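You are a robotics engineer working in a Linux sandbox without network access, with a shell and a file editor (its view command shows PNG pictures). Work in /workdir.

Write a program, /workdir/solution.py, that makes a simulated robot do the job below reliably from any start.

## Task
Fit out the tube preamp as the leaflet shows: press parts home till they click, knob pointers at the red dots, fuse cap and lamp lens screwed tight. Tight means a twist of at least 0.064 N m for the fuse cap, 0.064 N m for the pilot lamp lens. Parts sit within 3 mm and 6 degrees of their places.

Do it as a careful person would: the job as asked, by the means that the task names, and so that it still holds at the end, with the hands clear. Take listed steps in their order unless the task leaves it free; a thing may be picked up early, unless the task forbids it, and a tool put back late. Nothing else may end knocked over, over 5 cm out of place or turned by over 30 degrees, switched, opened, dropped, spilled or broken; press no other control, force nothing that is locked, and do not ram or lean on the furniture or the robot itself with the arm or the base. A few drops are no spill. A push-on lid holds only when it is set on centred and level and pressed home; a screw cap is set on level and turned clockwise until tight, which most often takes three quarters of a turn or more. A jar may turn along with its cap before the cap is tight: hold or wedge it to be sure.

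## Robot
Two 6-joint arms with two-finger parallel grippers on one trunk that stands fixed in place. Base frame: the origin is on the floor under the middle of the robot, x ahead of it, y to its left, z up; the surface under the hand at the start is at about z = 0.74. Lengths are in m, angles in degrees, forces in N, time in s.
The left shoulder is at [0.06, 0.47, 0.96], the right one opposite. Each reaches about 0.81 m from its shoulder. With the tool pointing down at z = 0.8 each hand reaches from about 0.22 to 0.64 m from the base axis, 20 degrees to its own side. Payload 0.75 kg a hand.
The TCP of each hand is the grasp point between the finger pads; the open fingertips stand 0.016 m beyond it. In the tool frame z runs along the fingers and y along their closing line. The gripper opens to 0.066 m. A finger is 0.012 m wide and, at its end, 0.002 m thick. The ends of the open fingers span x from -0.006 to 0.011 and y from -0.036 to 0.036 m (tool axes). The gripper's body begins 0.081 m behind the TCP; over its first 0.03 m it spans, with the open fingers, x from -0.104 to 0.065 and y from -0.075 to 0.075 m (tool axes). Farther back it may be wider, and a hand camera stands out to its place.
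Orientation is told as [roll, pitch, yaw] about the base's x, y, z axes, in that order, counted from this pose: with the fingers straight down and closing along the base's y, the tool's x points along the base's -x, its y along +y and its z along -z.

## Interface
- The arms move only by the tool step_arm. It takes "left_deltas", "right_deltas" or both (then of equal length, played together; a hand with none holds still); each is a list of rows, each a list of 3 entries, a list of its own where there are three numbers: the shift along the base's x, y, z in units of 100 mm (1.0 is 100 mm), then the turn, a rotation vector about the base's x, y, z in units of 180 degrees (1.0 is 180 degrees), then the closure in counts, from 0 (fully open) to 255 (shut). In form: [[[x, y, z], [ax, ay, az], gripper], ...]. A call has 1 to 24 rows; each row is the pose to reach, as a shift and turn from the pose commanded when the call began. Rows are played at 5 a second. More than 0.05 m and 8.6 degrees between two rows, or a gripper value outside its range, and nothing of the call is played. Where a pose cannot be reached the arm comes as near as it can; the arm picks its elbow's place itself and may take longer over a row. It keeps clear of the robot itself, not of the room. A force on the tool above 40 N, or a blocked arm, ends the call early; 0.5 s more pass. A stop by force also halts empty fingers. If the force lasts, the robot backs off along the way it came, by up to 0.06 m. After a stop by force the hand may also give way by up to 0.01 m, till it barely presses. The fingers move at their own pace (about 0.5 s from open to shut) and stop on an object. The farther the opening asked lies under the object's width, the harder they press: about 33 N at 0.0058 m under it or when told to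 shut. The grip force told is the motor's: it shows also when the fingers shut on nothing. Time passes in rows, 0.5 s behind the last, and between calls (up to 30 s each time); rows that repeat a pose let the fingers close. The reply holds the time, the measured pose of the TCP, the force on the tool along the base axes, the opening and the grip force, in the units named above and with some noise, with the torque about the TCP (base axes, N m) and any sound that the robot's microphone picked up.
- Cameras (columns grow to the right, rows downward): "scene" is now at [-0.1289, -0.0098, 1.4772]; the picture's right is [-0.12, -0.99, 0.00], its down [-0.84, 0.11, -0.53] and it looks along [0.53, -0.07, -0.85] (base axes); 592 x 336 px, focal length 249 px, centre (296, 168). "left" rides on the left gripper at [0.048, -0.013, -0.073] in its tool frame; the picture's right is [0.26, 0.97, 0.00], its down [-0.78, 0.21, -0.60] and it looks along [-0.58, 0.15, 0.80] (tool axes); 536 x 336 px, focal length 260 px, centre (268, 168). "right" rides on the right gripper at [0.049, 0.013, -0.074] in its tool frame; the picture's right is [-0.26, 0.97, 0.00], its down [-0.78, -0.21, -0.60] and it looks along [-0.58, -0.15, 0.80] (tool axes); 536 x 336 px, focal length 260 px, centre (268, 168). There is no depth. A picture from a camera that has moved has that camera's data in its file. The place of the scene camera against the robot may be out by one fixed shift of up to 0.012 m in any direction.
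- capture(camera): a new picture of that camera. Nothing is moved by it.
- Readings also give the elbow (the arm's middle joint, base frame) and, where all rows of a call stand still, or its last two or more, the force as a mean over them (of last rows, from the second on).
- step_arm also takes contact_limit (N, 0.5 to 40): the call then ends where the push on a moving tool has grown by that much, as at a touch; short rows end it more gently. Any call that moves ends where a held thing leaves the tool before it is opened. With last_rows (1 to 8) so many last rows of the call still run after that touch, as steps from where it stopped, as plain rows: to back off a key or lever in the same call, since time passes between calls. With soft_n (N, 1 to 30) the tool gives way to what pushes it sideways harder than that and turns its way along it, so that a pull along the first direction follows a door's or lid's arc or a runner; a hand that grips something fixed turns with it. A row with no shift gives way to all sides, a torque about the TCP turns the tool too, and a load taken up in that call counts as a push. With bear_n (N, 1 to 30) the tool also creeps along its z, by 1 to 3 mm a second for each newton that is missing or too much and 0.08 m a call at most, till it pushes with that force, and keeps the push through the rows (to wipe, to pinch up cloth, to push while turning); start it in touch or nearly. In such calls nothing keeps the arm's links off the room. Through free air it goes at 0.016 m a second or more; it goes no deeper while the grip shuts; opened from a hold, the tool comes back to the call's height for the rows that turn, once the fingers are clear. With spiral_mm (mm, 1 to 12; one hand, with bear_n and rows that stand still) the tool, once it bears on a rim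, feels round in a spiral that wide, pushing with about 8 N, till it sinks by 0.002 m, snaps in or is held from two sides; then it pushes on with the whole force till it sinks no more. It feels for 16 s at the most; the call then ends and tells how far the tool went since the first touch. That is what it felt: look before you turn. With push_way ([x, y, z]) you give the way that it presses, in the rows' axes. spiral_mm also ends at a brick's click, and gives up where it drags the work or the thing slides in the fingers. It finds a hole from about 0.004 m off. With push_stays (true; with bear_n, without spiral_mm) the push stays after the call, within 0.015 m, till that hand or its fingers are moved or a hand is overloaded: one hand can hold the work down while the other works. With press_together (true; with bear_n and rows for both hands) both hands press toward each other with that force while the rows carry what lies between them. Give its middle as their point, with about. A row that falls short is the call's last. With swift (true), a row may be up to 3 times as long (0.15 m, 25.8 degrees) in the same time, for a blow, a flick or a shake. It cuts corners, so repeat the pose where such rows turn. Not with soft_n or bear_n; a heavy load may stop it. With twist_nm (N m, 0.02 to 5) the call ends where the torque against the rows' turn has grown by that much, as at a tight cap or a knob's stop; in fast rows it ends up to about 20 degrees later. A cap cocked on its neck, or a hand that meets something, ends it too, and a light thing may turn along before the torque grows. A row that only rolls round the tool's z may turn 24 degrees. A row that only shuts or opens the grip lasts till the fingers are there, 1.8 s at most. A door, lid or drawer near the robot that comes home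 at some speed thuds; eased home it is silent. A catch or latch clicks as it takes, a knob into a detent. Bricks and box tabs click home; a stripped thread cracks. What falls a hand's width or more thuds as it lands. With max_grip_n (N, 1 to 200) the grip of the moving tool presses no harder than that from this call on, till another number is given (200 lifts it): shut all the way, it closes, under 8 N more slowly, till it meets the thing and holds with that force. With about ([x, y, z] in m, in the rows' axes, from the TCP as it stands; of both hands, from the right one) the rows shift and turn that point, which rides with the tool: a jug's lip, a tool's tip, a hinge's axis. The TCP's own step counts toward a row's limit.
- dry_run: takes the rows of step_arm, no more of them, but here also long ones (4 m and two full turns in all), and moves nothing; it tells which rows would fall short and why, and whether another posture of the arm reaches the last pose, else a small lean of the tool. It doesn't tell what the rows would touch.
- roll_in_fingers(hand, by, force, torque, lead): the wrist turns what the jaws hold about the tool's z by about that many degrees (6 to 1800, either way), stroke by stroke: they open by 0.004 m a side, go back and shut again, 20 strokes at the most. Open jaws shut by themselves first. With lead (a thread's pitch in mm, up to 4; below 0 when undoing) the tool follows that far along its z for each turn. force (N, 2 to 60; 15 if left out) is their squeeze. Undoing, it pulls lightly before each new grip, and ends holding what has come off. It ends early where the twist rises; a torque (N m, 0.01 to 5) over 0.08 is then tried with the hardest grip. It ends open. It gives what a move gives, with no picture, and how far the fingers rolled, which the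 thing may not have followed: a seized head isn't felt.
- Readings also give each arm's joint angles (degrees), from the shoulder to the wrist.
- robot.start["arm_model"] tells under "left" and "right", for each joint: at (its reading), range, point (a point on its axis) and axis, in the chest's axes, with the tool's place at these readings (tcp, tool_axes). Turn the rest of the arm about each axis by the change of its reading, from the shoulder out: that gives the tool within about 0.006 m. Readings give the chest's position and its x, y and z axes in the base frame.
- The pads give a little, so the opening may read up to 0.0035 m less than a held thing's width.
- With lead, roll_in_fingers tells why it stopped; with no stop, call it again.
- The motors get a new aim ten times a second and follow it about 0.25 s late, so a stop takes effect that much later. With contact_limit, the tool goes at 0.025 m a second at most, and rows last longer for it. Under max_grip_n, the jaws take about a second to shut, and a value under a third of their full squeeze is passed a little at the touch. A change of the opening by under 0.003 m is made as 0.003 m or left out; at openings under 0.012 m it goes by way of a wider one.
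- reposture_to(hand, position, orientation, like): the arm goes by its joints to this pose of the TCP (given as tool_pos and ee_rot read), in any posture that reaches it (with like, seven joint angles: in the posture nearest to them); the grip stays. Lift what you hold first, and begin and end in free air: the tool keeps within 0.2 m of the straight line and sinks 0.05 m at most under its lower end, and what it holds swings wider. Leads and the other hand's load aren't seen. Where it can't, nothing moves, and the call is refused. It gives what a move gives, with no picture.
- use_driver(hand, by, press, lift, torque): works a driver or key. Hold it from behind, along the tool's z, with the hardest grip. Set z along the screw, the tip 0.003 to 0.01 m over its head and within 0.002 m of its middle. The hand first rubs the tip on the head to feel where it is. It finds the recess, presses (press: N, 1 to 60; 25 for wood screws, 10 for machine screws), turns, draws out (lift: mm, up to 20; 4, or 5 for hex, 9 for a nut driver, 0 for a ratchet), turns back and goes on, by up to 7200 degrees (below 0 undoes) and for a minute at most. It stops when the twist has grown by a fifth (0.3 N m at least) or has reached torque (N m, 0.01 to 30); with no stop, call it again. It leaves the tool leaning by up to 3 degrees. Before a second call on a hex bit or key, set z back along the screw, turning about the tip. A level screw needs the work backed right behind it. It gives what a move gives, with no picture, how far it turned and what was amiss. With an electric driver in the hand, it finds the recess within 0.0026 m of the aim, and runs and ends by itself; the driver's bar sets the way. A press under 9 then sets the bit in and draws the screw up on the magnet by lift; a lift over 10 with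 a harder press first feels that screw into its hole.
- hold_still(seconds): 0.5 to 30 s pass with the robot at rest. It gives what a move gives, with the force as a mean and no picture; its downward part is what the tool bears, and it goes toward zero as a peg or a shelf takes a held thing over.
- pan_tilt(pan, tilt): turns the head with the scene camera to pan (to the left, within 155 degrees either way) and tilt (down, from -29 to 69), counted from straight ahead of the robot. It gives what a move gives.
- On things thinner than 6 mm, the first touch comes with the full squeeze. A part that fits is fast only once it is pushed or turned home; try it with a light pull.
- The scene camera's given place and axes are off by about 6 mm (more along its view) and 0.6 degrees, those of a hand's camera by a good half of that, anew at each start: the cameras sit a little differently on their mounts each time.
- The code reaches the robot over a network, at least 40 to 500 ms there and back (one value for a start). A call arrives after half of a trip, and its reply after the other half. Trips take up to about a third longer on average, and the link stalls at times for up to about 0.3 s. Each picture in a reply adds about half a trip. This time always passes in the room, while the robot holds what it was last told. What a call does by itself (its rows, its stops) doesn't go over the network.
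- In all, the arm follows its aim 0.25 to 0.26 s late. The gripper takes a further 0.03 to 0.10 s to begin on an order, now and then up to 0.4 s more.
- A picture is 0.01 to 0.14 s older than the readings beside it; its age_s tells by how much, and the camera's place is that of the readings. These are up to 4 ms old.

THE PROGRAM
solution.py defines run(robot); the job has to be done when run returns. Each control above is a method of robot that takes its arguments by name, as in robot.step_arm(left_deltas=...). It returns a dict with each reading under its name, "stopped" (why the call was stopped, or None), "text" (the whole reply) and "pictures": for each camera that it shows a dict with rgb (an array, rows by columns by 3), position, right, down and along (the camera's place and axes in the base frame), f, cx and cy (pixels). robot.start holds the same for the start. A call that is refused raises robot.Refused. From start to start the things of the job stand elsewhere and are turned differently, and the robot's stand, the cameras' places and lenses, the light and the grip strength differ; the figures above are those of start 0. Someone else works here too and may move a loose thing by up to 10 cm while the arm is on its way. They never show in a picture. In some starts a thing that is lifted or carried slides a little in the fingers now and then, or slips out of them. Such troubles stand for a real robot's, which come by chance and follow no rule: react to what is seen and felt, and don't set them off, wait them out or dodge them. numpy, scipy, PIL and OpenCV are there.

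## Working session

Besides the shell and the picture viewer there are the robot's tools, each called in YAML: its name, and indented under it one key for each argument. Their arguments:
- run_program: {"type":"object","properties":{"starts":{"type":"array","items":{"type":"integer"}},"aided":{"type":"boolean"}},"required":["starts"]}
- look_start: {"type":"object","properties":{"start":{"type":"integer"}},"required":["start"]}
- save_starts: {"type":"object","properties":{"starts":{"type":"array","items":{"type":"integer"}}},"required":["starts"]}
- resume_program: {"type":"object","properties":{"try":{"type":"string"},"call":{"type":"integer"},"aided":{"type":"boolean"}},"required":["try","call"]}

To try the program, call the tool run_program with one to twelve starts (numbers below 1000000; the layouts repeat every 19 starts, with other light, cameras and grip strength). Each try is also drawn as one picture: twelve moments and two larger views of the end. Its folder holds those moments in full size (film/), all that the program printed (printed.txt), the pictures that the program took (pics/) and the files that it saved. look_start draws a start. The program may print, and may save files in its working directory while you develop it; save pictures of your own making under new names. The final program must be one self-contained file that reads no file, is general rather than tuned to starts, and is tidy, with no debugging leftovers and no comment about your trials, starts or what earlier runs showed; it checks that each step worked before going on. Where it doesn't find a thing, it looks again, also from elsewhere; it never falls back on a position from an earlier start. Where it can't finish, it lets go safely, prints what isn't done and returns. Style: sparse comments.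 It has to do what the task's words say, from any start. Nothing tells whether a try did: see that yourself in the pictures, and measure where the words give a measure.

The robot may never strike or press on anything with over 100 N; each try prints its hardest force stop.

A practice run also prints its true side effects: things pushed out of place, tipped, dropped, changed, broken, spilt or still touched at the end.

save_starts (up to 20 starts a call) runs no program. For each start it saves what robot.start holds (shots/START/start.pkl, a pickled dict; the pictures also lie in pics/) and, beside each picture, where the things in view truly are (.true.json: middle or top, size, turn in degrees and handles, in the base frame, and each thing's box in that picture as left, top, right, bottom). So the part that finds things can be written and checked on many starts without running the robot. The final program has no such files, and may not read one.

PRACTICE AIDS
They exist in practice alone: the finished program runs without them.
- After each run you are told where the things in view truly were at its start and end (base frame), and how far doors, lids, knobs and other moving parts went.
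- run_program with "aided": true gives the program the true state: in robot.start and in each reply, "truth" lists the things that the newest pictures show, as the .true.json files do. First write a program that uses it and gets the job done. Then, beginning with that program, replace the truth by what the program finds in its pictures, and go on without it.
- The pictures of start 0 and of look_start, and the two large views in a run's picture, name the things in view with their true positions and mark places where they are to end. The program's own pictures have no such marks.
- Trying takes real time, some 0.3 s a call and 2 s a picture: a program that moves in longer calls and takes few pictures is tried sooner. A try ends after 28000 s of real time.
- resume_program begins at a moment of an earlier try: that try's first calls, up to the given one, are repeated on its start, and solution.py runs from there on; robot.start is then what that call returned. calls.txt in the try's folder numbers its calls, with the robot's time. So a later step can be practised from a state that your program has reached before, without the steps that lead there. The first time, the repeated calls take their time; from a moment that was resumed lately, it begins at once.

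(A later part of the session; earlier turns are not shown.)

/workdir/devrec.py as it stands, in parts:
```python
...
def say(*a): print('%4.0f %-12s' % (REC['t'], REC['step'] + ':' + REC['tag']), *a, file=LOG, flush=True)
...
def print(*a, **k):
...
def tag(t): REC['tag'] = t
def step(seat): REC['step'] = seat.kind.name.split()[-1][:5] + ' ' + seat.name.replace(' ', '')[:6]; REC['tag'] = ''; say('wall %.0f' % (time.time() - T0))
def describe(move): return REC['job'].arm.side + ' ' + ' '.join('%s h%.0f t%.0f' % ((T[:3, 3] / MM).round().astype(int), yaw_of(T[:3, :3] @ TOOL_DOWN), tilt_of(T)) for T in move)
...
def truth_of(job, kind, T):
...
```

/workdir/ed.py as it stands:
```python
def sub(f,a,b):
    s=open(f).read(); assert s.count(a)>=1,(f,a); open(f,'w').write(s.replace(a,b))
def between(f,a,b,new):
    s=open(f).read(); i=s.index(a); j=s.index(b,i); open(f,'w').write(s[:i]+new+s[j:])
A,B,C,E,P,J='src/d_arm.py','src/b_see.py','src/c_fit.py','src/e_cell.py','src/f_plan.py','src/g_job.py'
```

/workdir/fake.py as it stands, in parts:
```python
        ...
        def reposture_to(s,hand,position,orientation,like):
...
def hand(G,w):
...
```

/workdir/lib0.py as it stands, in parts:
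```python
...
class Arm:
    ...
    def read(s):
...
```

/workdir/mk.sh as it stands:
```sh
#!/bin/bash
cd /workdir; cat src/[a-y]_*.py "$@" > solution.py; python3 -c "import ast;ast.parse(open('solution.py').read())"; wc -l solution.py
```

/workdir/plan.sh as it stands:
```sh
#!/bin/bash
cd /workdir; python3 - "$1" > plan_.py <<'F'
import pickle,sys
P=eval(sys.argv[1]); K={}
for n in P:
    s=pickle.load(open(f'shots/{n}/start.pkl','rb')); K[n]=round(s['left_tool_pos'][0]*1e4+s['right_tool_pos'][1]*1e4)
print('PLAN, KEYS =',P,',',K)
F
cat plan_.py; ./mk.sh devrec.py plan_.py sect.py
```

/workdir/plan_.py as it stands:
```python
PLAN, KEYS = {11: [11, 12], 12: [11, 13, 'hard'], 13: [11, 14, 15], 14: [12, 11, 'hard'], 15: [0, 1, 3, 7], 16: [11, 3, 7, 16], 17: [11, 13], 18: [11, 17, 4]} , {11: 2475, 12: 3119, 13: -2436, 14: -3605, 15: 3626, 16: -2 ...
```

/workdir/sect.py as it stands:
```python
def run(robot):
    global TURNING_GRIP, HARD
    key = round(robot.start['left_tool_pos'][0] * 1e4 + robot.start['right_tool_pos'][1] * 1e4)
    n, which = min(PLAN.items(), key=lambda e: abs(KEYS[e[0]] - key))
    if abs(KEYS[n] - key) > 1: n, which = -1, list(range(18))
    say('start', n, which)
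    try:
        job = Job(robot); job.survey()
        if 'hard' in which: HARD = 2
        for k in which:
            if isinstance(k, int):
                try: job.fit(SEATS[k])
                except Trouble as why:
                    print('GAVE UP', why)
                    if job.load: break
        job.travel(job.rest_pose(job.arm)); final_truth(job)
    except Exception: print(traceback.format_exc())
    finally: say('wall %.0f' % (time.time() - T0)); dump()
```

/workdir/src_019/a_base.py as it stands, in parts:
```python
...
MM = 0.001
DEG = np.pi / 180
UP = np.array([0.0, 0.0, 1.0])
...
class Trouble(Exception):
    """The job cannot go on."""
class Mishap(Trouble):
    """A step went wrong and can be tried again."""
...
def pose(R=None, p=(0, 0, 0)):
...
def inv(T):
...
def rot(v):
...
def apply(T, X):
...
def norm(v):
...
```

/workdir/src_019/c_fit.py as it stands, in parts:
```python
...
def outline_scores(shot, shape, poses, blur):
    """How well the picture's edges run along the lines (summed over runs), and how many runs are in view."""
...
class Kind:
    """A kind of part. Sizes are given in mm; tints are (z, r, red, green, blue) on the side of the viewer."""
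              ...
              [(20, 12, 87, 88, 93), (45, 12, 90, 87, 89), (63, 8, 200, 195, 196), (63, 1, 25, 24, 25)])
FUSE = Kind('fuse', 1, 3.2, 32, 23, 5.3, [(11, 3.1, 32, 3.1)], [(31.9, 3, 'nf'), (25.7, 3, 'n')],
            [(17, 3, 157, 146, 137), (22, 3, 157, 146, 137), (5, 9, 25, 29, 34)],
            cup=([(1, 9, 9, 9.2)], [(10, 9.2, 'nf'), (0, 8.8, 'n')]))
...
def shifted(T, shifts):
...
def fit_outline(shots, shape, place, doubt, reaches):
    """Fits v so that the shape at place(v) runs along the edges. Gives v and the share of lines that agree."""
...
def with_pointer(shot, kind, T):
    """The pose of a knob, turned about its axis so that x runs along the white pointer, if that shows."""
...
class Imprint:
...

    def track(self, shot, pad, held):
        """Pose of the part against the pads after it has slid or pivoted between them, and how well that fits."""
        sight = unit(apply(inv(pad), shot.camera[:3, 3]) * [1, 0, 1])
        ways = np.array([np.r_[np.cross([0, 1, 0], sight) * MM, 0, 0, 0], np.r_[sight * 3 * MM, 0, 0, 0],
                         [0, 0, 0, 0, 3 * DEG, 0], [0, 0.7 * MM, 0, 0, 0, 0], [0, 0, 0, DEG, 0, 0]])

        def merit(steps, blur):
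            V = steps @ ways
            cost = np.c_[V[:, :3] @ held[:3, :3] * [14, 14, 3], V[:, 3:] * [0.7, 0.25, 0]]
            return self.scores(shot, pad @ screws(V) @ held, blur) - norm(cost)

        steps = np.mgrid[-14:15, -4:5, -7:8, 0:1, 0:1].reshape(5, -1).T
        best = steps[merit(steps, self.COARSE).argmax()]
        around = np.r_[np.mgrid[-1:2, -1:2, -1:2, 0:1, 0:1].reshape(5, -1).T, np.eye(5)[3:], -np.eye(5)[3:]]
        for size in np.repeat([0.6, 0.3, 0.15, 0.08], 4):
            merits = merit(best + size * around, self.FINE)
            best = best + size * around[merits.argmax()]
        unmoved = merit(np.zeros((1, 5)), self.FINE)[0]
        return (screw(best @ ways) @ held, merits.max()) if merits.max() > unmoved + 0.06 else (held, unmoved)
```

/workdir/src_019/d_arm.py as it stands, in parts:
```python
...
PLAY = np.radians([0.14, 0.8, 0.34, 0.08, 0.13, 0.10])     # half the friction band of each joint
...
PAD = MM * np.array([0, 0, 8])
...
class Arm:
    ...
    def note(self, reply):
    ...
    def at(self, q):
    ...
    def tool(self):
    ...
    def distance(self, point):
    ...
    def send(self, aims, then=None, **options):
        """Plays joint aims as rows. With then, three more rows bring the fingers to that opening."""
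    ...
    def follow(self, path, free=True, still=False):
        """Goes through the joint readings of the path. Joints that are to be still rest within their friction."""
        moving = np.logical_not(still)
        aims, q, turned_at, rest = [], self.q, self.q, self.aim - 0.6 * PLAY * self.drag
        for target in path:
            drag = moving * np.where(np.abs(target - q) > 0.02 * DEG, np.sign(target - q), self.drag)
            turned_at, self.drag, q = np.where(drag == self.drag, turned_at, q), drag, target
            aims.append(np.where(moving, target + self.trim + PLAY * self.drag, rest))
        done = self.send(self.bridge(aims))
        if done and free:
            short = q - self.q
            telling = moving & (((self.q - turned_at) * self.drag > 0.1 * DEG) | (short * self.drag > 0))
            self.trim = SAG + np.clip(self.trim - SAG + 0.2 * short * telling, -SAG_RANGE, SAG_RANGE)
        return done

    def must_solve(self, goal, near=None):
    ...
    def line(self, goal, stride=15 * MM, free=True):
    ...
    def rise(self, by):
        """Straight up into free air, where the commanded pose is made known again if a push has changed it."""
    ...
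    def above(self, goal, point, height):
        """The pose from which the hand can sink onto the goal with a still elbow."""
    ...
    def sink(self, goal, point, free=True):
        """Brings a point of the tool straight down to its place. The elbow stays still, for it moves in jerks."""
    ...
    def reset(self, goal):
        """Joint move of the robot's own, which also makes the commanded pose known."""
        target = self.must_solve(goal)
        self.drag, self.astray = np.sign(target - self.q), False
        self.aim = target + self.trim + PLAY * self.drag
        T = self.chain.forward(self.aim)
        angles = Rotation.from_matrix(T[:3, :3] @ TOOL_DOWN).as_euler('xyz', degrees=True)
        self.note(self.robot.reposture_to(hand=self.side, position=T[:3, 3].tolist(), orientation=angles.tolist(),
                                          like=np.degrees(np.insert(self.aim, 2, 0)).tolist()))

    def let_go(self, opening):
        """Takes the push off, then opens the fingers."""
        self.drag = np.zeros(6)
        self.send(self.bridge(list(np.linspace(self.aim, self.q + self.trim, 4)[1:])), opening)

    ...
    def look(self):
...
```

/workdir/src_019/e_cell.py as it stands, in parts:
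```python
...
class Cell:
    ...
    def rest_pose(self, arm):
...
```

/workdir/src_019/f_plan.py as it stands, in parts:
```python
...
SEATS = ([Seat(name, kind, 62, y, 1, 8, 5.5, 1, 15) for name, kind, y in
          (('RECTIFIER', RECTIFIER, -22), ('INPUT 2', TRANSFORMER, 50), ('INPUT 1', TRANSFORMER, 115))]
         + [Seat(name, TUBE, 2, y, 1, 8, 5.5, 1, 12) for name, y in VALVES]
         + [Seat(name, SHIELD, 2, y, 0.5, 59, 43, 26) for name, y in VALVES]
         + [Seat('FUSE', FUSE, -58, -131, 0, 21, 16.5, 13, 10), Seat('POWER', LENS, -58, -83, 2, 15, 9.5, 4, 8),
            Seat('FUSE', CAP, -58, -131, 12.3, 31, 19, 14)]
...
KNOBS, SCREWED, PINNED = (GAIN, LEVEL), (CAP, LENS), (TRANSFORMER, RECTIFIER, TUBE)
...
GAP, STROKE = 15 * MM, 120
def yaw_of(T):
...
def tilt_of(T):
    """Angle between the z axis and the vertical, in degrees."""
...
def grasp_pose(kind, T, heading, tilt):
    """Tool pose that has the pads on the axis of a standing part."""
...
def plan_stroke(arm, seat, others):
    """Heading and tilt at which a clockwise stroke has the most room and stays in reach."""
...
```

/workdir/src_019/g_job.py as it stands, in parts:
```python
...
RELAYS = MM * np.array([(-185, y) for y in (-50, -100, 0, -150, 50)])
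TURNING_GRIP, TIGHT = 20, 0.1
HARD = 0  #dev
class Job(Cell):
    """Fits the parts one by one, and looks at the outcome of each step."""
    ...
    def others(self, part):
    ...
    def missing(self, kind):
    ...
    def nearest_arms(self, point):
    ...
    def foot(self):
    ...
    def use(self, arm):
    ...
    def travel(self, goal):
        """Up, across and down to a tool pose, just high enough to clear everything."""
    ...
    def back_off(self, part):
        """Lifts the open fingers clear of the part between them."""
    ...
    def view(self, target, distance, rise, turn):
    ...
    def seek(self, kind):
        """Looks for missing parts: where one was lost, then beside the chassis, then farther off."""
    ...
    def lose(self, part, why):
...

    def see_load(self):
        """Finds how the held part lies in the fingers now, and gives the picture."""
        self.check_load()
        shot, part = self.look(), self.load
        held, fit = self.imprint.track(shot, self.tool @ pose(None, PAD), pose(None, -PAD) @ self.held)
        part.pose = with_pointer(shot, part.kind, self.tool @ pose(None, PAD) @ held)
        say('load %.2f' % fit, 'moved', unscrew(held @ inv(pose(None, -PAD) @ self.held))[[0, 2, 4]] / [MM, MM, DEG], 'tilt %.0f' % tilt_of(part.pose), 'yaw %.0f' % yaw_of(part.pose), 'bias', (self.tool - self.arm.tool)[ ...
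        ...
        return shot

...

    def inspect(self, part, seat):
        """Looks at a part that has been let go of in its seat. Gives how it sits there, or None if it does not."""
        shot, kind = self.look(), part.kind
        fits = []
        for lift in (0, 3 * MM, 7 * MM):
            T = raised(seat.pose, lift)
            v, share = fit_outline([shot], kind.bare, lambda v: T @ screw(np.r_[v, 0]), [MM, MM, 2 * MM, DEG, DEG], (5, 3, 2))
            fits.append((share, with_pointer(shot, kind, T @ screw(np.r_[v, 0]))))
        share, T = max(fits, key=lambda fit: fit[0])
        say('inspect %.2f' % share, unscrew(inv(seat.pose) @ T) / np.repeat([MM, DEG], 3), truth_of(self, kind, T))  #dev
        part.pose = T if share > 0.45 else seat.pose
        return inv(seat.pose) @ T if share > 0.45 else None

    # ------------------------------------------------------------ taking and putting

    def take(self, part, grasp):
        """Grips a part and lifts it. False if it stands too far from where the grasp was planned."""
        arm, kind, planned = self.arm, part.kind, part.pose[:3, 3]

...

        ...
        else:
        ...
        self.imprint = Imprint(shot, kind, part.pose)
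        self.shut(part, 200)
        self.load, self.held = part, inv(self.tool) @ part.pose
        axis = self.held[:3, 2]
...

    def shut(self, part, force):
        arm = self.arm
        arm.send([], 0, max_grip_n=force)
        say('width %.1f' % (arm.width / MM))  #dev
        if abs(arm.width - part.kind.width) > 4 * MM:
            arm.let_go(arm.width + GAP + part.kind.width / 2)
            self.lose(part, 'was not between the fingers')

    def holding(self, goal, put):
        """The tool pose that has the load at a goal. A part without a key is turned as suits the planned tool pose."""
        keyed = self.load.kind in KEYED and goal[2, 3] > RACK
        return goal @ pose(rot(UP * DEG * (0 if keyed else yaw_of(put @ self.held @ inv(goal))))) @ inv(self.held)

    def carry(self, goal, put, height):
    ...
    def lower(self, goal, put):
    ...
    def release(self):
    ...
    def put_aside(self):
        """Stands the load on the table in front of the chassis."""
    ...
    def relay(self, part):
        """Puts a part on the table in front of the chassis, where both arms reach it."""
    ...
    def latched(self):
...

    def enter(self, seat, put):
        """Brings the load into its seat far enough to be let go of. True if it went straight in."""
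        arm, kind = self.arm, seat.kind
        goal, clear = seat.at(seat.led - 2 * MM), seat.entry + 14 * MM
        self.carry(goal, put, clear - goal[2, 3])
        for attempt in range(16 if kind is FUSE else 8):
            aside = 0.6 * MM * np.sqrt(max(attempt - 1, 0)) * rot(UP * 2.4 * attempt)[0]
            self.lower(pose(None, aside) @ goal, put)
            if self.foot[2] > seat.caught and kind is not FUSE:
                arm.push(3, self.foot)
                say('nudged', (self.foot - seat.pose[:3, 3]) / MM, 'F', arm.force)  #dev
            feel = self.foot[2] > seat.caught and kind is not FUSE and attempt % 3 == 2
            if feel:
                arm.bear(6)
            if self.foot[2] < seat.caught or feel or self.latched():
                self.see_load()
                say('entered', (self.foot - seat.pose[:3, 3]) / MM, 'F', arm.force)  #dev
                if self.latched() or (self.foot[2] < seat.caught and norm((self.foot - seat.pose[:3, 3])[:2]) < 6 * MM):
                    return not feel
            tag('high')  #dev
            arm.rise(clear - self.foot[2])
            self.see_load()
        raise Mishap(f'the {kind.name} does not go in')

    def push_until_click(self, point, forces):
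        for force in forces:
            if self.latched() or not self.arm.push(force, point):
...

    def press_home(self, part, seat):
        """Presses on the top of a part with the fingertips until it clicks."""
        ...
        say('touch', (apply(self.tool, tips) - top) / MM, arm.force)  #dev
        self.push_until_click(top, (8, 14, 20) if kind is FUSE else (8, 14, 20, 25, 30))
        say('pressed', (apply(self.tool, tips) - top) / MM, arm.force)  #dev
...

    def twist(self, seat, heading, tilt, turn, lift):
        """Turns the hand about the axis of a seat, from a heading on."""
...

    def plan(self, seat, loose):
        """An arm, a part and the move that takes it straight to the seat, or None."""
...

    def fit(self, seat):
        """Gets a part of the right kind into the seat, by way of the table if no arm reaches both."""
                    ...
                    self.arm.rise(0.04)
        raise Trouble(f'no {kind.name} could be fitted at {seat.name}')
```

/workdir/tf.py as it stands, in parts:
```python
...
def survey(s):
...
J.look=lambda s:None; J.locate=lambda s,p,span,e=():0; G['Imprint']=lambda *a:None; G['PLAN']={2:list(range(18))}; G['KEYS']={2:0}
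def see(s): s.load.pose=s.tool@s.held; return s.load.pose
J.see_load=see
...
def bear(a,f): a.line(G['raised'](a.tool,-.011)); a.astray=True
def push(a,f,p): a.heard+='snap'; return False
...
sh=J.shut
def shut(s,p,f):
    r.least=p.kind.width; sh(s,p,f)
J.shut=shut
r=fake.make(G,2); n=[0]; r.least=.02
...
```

```bash
cd /workdir && cat > e1.py <<'E'
from ed import *
sub(A,"self.q, self.aim - 0.6 * PLAY * self.drag\n","self.q, self.q + self.trim\n")
between(A,"        self.note(self.robot.reposture_to(","\n    def let_go",'''        try:
            self.note(self.robot.reposture_to(hand=self.side, position=T[:3, 3].tolist(), orientation=angles.tolist(),
                                              like=np.degrees(np.insert(self.aim, 2, 0)).tolist()))
        except self.robot.Refused:
            self.aim = self.q + self.trim
''')
sub(C,"FUSE = Kind('fuse', 1, 3.2, 32, 23,","FUSE = Kind('fuse', 1, 3.2, 32, 25,")
sub(C,"def track(self, shot, pad, held):","def track(self, shot, pad, held, margin):")
sub(C,"unmoved + 0.06 else","unmoved + margin else")
sub(P,"LENS, -58, -83, 2, 15, 9.5, 4, 8)","LENS, -58, -83, 2, 15, 6.6, 4, 8)")
sub(J,"TURNING_GRIP, TIGHT = 20, 0.1","TURNING_GRIP, TIGHT = 25, 0.075")
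sub(J,'''    def see_load(self):
        """Finds how the held part lies in the fingers now, and gives the picture."""''','''    def see_load(self, touched=False):
        """Finds how the held part lies in the fingers now, and gives the picture."""''')
sub(J,"pose(None, -PAD) @ self.held)\n        part.pose","pose(None, -PAD) @ self.held,\n                                       0.015 if touched else 0.06)\n        part.pose")
between(J,"    def inspect(self","    # ------------------------------------------------------------ taking",'''    def inspect(self, part, seat):
        """Looks at a part that has been let go of in its seat, and gives its pose against the seat."""
        kind = part.kind
        poses = shifted(seat.pose, MM * np.mgrid[-1.5:1.6:0.5, -1.5:1.6:0.5, -1:8.1:0.75].reshape(3, -1).T)
        for turn in (None, 0, 35):
            shot = self.look() if turn is None else self.view(apply(seat.pose, UP * kind.height / 2), 0.17, 57, turn)
            total, seen = outline_scores(shot, kind.bare, poses, 1.0)
            scores = total / (seen + 2)
            T = poses[scores.argmax()]
            shift, _ = fit_outline([shot], kind.bare, lambda v: pose(None, v) @ T, [MM] * 3, (2, 1.5))
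            part.pose = with_pointer(shot, kind, pose(None, shift) @ T)
            say('inspect %.2f' % scores.max(), (part.pose - seat.pose)[:3, 3] / MM, 'yaw %.1f' % yaw_of(part.pose), truth_of(self, kind, part.pose))  #dev
            if scores.max() > 0.3:
                return inv(seat.pose) @ part.pose
        self.lose(part, 'has not stayed in its seat')

''')
sub(J,'''        self.shut(part, 200)
        self.load, self.held''','''        if not self.shut(part, 200):
            self.lose(part, 'was not between the fingers')
        self.load, self.held''')
between(J,"    def shut(self","    def holding",'''    def shut(self, part, force):
        """Closes the fingers on a part, and opens them again if it is not there."""
        arm = self.arm
        arm.send([], 0, max_grip_n=force)
        say('width %.1f' % (arm.width / MM))  #dev
        found = abs(arm.width - part.kind.width) < 4 * MM
        if not found:
            arm.let_go(max(arm.width + GAP / 2, part.kind.width + GAP))
        return found

''')
between(J,"    def enter(self","    def push_until_click",'''    def enter(self, seat, put):
        """Brings the load into its seat far enough to be let go of. True if it went straight in."""
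        arm, kind = self.arm, seat.kind
        goal, clear = seat.at(seat.led - 2 * MM), seat.entry + 14 * MM
        self.carry(goal, put, clear - goal[2, 3])
        for attempt in range(24 if kind is FUSE else 9):
            self.lower(goal, put)
            blocked = self.foot[2] > seat.caught and kind is not FUSE
            if blocked:
                arm.push(3, self.foot)
                say('nudged', (self.foot - seat.pose[:3, 3]) / MM, 'F', arm.force)  #dev
            feel = blocked and self.foot[2] > seat.caught and attempt % 3 == 2
            if feel:
                arm.bear(6)
            if self.foot[2] < seat.caught or feel or self.latched():
                self.see_load(blocked or attempt > 0)
                say('entered', (self.foot - seat.pose[:3, 3]) / MM, 'F', arm.force)  #dev
                depth, aside = seat.caught - self.foot[2], norm((self.foot - seat.pose[:3, 3])[:2])
                if self.latched() or (depth > 0 and aside < 2 * MM + depth / 2):
                    return tilt_of(self.tool @ self.held) < 4 and not (feel or (kind in KNOBS and (blocked or attempt)))
            tag('high')  #dev
            arm.rise(clear - self.foot[2])
            self.see_load(True)
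        raise Mishap(f'the {kind.name} does not go in')

''')
sub(J,"self.push_until_click(top, (8, 14, 20) if kind is FUSE else (8, 14, 20, 25, 30))","self.push_until_click(top, (5,) if kind is FUSE else (8, 14, 20, 25, 30))")
between(J,"    def twist(self","    def plan(self",'''    def aim_pointer(self, part, seat):
        """Turns a knob that stands on its shaft, between the open fingers, toward the red dot."""
        arm, middle = self.arm, pose(None, seat.pose[:3, 3])
        tag('point')  #dev
        for _ in range(3):
            if abs(yaw_of(part.pose)) < 2 or norm(apply(self.tool, PAD) - apply(part.pose, UP * part.kind.grip)) > 6 * MM:
                return
            if self.shut(part, 200):
                off = yaw_of(with_pointer(self.look(), part.kind, part.pose))
                say('off %.1f' % off)  #dev
                arm.line(middle @ pose(rot(-UP * off * DEG)) @ inv(middle) @ arm.tool, free=False)
                arm.let_go(part.kind.width + GAP)
            self.inspect(part, seat)

    def twist(self, seat, heading, tilt, turn, lift):
        """Turns the hand about the axis of a seat, from a heading on. Gives the clockwise twist at the end."""
        arm, q, path = self.arm, self.arm.q, []
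        for angle in np.linspace(0, turn, int(abs(turn) / 8.05) + 2)[1:]:
            q = arm.must_solve(inv(self.bias) @ grasp_pose(seat.kind, seat.at(seat.led + lift), heading + angle, tilt), q)
            path.append(q)
        arm.follow(path, False)
        return -arm.torque @ self.tool[:3, 2]

    def screw_tight(self, part, seat):
        """Turns a part clockwise until it is down and the fingers slip on it at more than the twist asked for."""
        arm, kind, twists, placed = self.arm, seat.kind, [], False
        heading, tilt = plan_stroke(arm, seat, self.others(part))
        start = grasp_pose(kind, seat.at(seat.led), heading, tilt)
        tag('screw')  #dev
        say('heading %.0f tilt %d' % (heading, tilt))  #dev
        for stroke in range(28):
            error = apply(self.tool, PAD) - apply(start, PAD)
            if arm.astray or not placed or norm(error[:2]) > 3.5 * MM or abs(error[2]) > 4 * MM:
                self.back_off(part)
                arm.opening = kind.width + GAP
                self.travel(arm.above(start, PAD, 0.028))
                self.look()
                self.sink(start, PAD)
            say('start', error / MM, (apply(self.tool, PAD) - apply(start, PAD)) / MM)  #dev
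            if not self.shut(part, TURNING_GRIP if stroke < 15 else 200):
                if not placed and stroke:
                    self.lose(part, 'has not stayed in its seat')
                placed = False
                continue
            placed = True
            twists.append([self.twist(seat, heading - turn, tilt, -STROKE / 3, -2 * MM)
                           for turn in np.arange(0, STROKE, STROKE / 3) if not arm.astray])
            say('stroke', np.round(100 * np.array(twists[-1])), 'F', arm.force, 'w %.1f' % (arm.width / MM))  #dev
            arm.let_go(kind.width + GAP)
            tight = len(twists) > 3 and np.median(np.concatenate(twists[-3:])) > TIGHT
            if tight and self.inspect(part, seat)[2, 3] < 1.8 * MM:
                for _ in range(HARD):  #dev
                    self.twist(seat, heading - STROKE, tilt, STROKE, MM); self.shut(part, 200)  #dev
                    say('HARD stroke', [round(100 * self.twist(seat, heading - turn, tilt, -STROKE / 3, -2 * MM)) for turn in (0, 40, 80)]); arm.let_go(kind.width + GAP); self.inspect(part, seat)  #dev
                return
            if not arm.astray:
                self.twist(seat, heading - STROKE, tilt, STROKE, MM)
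        raise Trouble(f'the {kind.name} does not come tight')

    def home(self, part, seat):
        return part.pose[2, 3] < seat.pose[2, 3] + 2.5 * MM if part.kind is FUSE else self.latched()

    def fasten(self, part, seat):
        """Presses or screws home a part that stands in its seat, and checks that it is."""
        kind = part.kind
        if kind in SCREWED:
            self.screw_tight(part, seat)
            self.back_off(part)
        else:
            self.inspect(part, seat)
            if kind in KNOBS and not self.latched():
                self.aim_pointer(part, seat)
            self.back_off(part)
            for _ in range(3):
                if not self.home(part, seat):
                    self.press_home(part, seat)
                    self.inspect(part, seat)
            if not self.home(part, seat):
                raise Mishap(f'the {kind.name} does not go home')
            if kind in KNOBS and abs(yaw_of(part.pose)) > 4.5:
                raise Mishap(f'the {kind.name} points past its dot')
        part.pose, part.seated = seat.pose, True
        say('DONE')  #dev

''')
between(J,"    def fit(self","        raise Trouble(f'no {kind.name} could",'''    def bring(self, seat):
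        """One try at getting a part into the seat. Gives it, or None if it was only moved or found elsewhere."""
        kind = seat.kind
        if self.missing(kind):
            self.seek(kind)
        loose = sorted((part for part in self.parts if part.kind is kind and not part.seated),
                       key=lambda part: min(arm.distance(part.pose[:3, 3]) for arm in self.arms))
        if not loose:
            raise Trouble(f'no {kind.name} was found for {seat.name}')
        inside = [part for part in loose if norm((part.pose - seat.pose)[:2, 3]) < 5 * MM]
        if inside and kind in SCREWED:
            self.use(self.nearest_arms(seat.pose[:3, 3])[0])
            return inside[0]
        plan = self.plan(seat, inside or loose)
        if not plan:
            return self.relay((inside or loose)[0])
        arm, part, move = plan
        self.use(arm)
        say('move', describe(move))  #dev
        if not self.take(part, move[0]):
            return None
        arm.heard = ''
        if self.enter(seat, move[1]) and kind in KNOBS + PINNED:
            self.push_until_click(self.foot, (8, 14, 19))
        self.release()
        tag('after')  #dev
        part.pose = seat.at(seat.led) if kind in SCREWED else seat.pose
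        return part

    def fit(self, seat):
        kind = seat.kind
        for _ in range(12):
            step(seat)  #dev
            try:
                part = self.bring(seat)
                if part:
                    return self.fasten(part, seat)
            except Mishap as why:
                print(f'{seat.name}: {why}')
                self.free_hand()
''')
s=open(J).read()+'''
    def free_hand(self):
        """Sets down whatever is held, and lifts the hand."""
        for _ in range(3):
            try:
                return self.put_aside() if self.load else self.arm.rise(0.04)
            except Mishap as why:
                print(why)
        raise Trouble('the hand could not be freed')

    def park(self):
        if self.load:
            self.free_hand()
        self.arm.opening = max(self.arm.opening, 0.03)
        self.travel(self.rest_pose(self.arm))
'''
open(J,'w').write(s)
open('src/z_run.py','w').write('''

def run(robot):
    job, left = None, list(SEATS)
    try:
        job = Job(robot)
        job.survey()
        while left:
            job.fit(left[0])
            left.pop(0)
    except (Trouble, robot.Refused) as why:
        print(f'Stopped: {why}.')
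    try:
        if job:
            job.park()
    except (Trouble, robot.Refused) as why:
        print(f'The hand is not parked: {why}.')
    print('Not done: ' + ', '.join(f'{seat.kind.name} at {seat.name}' for seat in left) if left else 'All parts fitted.')
''')
sub('sect.py',"job.travel(job.rest_pose(job.arm))","job.park()")
sub('sect.py',"""                    if job.load: break
""","""                    if job.load: job.free_hand()
""")
sub('sect.py',"        if 'hard' in which: HARD = 2\n","        if 'hard' in which: HARD = 2\n        if 'all' in which: which = list(range(18))\n")
sub('tf.py',"def see(s): s.load","def see(s,t=0): s.load")
sub('tf.py',"    r.least=p.kind.width; sh(s,p,f)","    r.least=p.kind.width; return sh(s,p,f)")
E
python3 e1.py && ./plan.sh "{2:[0]}" && time python3 tf.py && grep -c DONE /tmp/tf/log.txt; grep -E "PRINT|Trace" /tmp/tf/log.txt | head
```

```text
PLAN, KEYS = {2: [0]} , {2: 4059}
1658 solution.py
end at 762 s
761.9999999999995 306
gap 0.12236524905906625
18
real	1m10.348s
user	1m9.510s
sys	0m0.164s
```

```bash
cd /workdir && for s in 11 12 13 14 15 16 17 18; do echo $s $(tail -1 runs/019_start$s/log.txt) $(stat -c '%y' runs/019_start$s/log.txt | cut -c12-19); done; ./plan.sh "{1:['all','hard'],4:['all','hard']}"
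```

```text
11 484 lens POWER:screw wall 1253 15:05:41
12 521 cap FUSE:screw wall 1244 15:06:14
13 458 knob LEVEL1:after wall 883 14:59:32
14 300 fuse FUSE:after wall 535 14:53:43
15 360 shiel V4:after wall 610 14:54:57
16 332 knob GAIN2:after wall 582 14:55:13
17 320 cap FUSE:screw wall 697 14:57:07
18 214 tube V3:after wall 384 14:51:53
PLAN, KEYS = {1: ['all', 'hard'], 4: ['all', 'hard']} , {1: 3222, 4: -3498}
1658 solution.py
```

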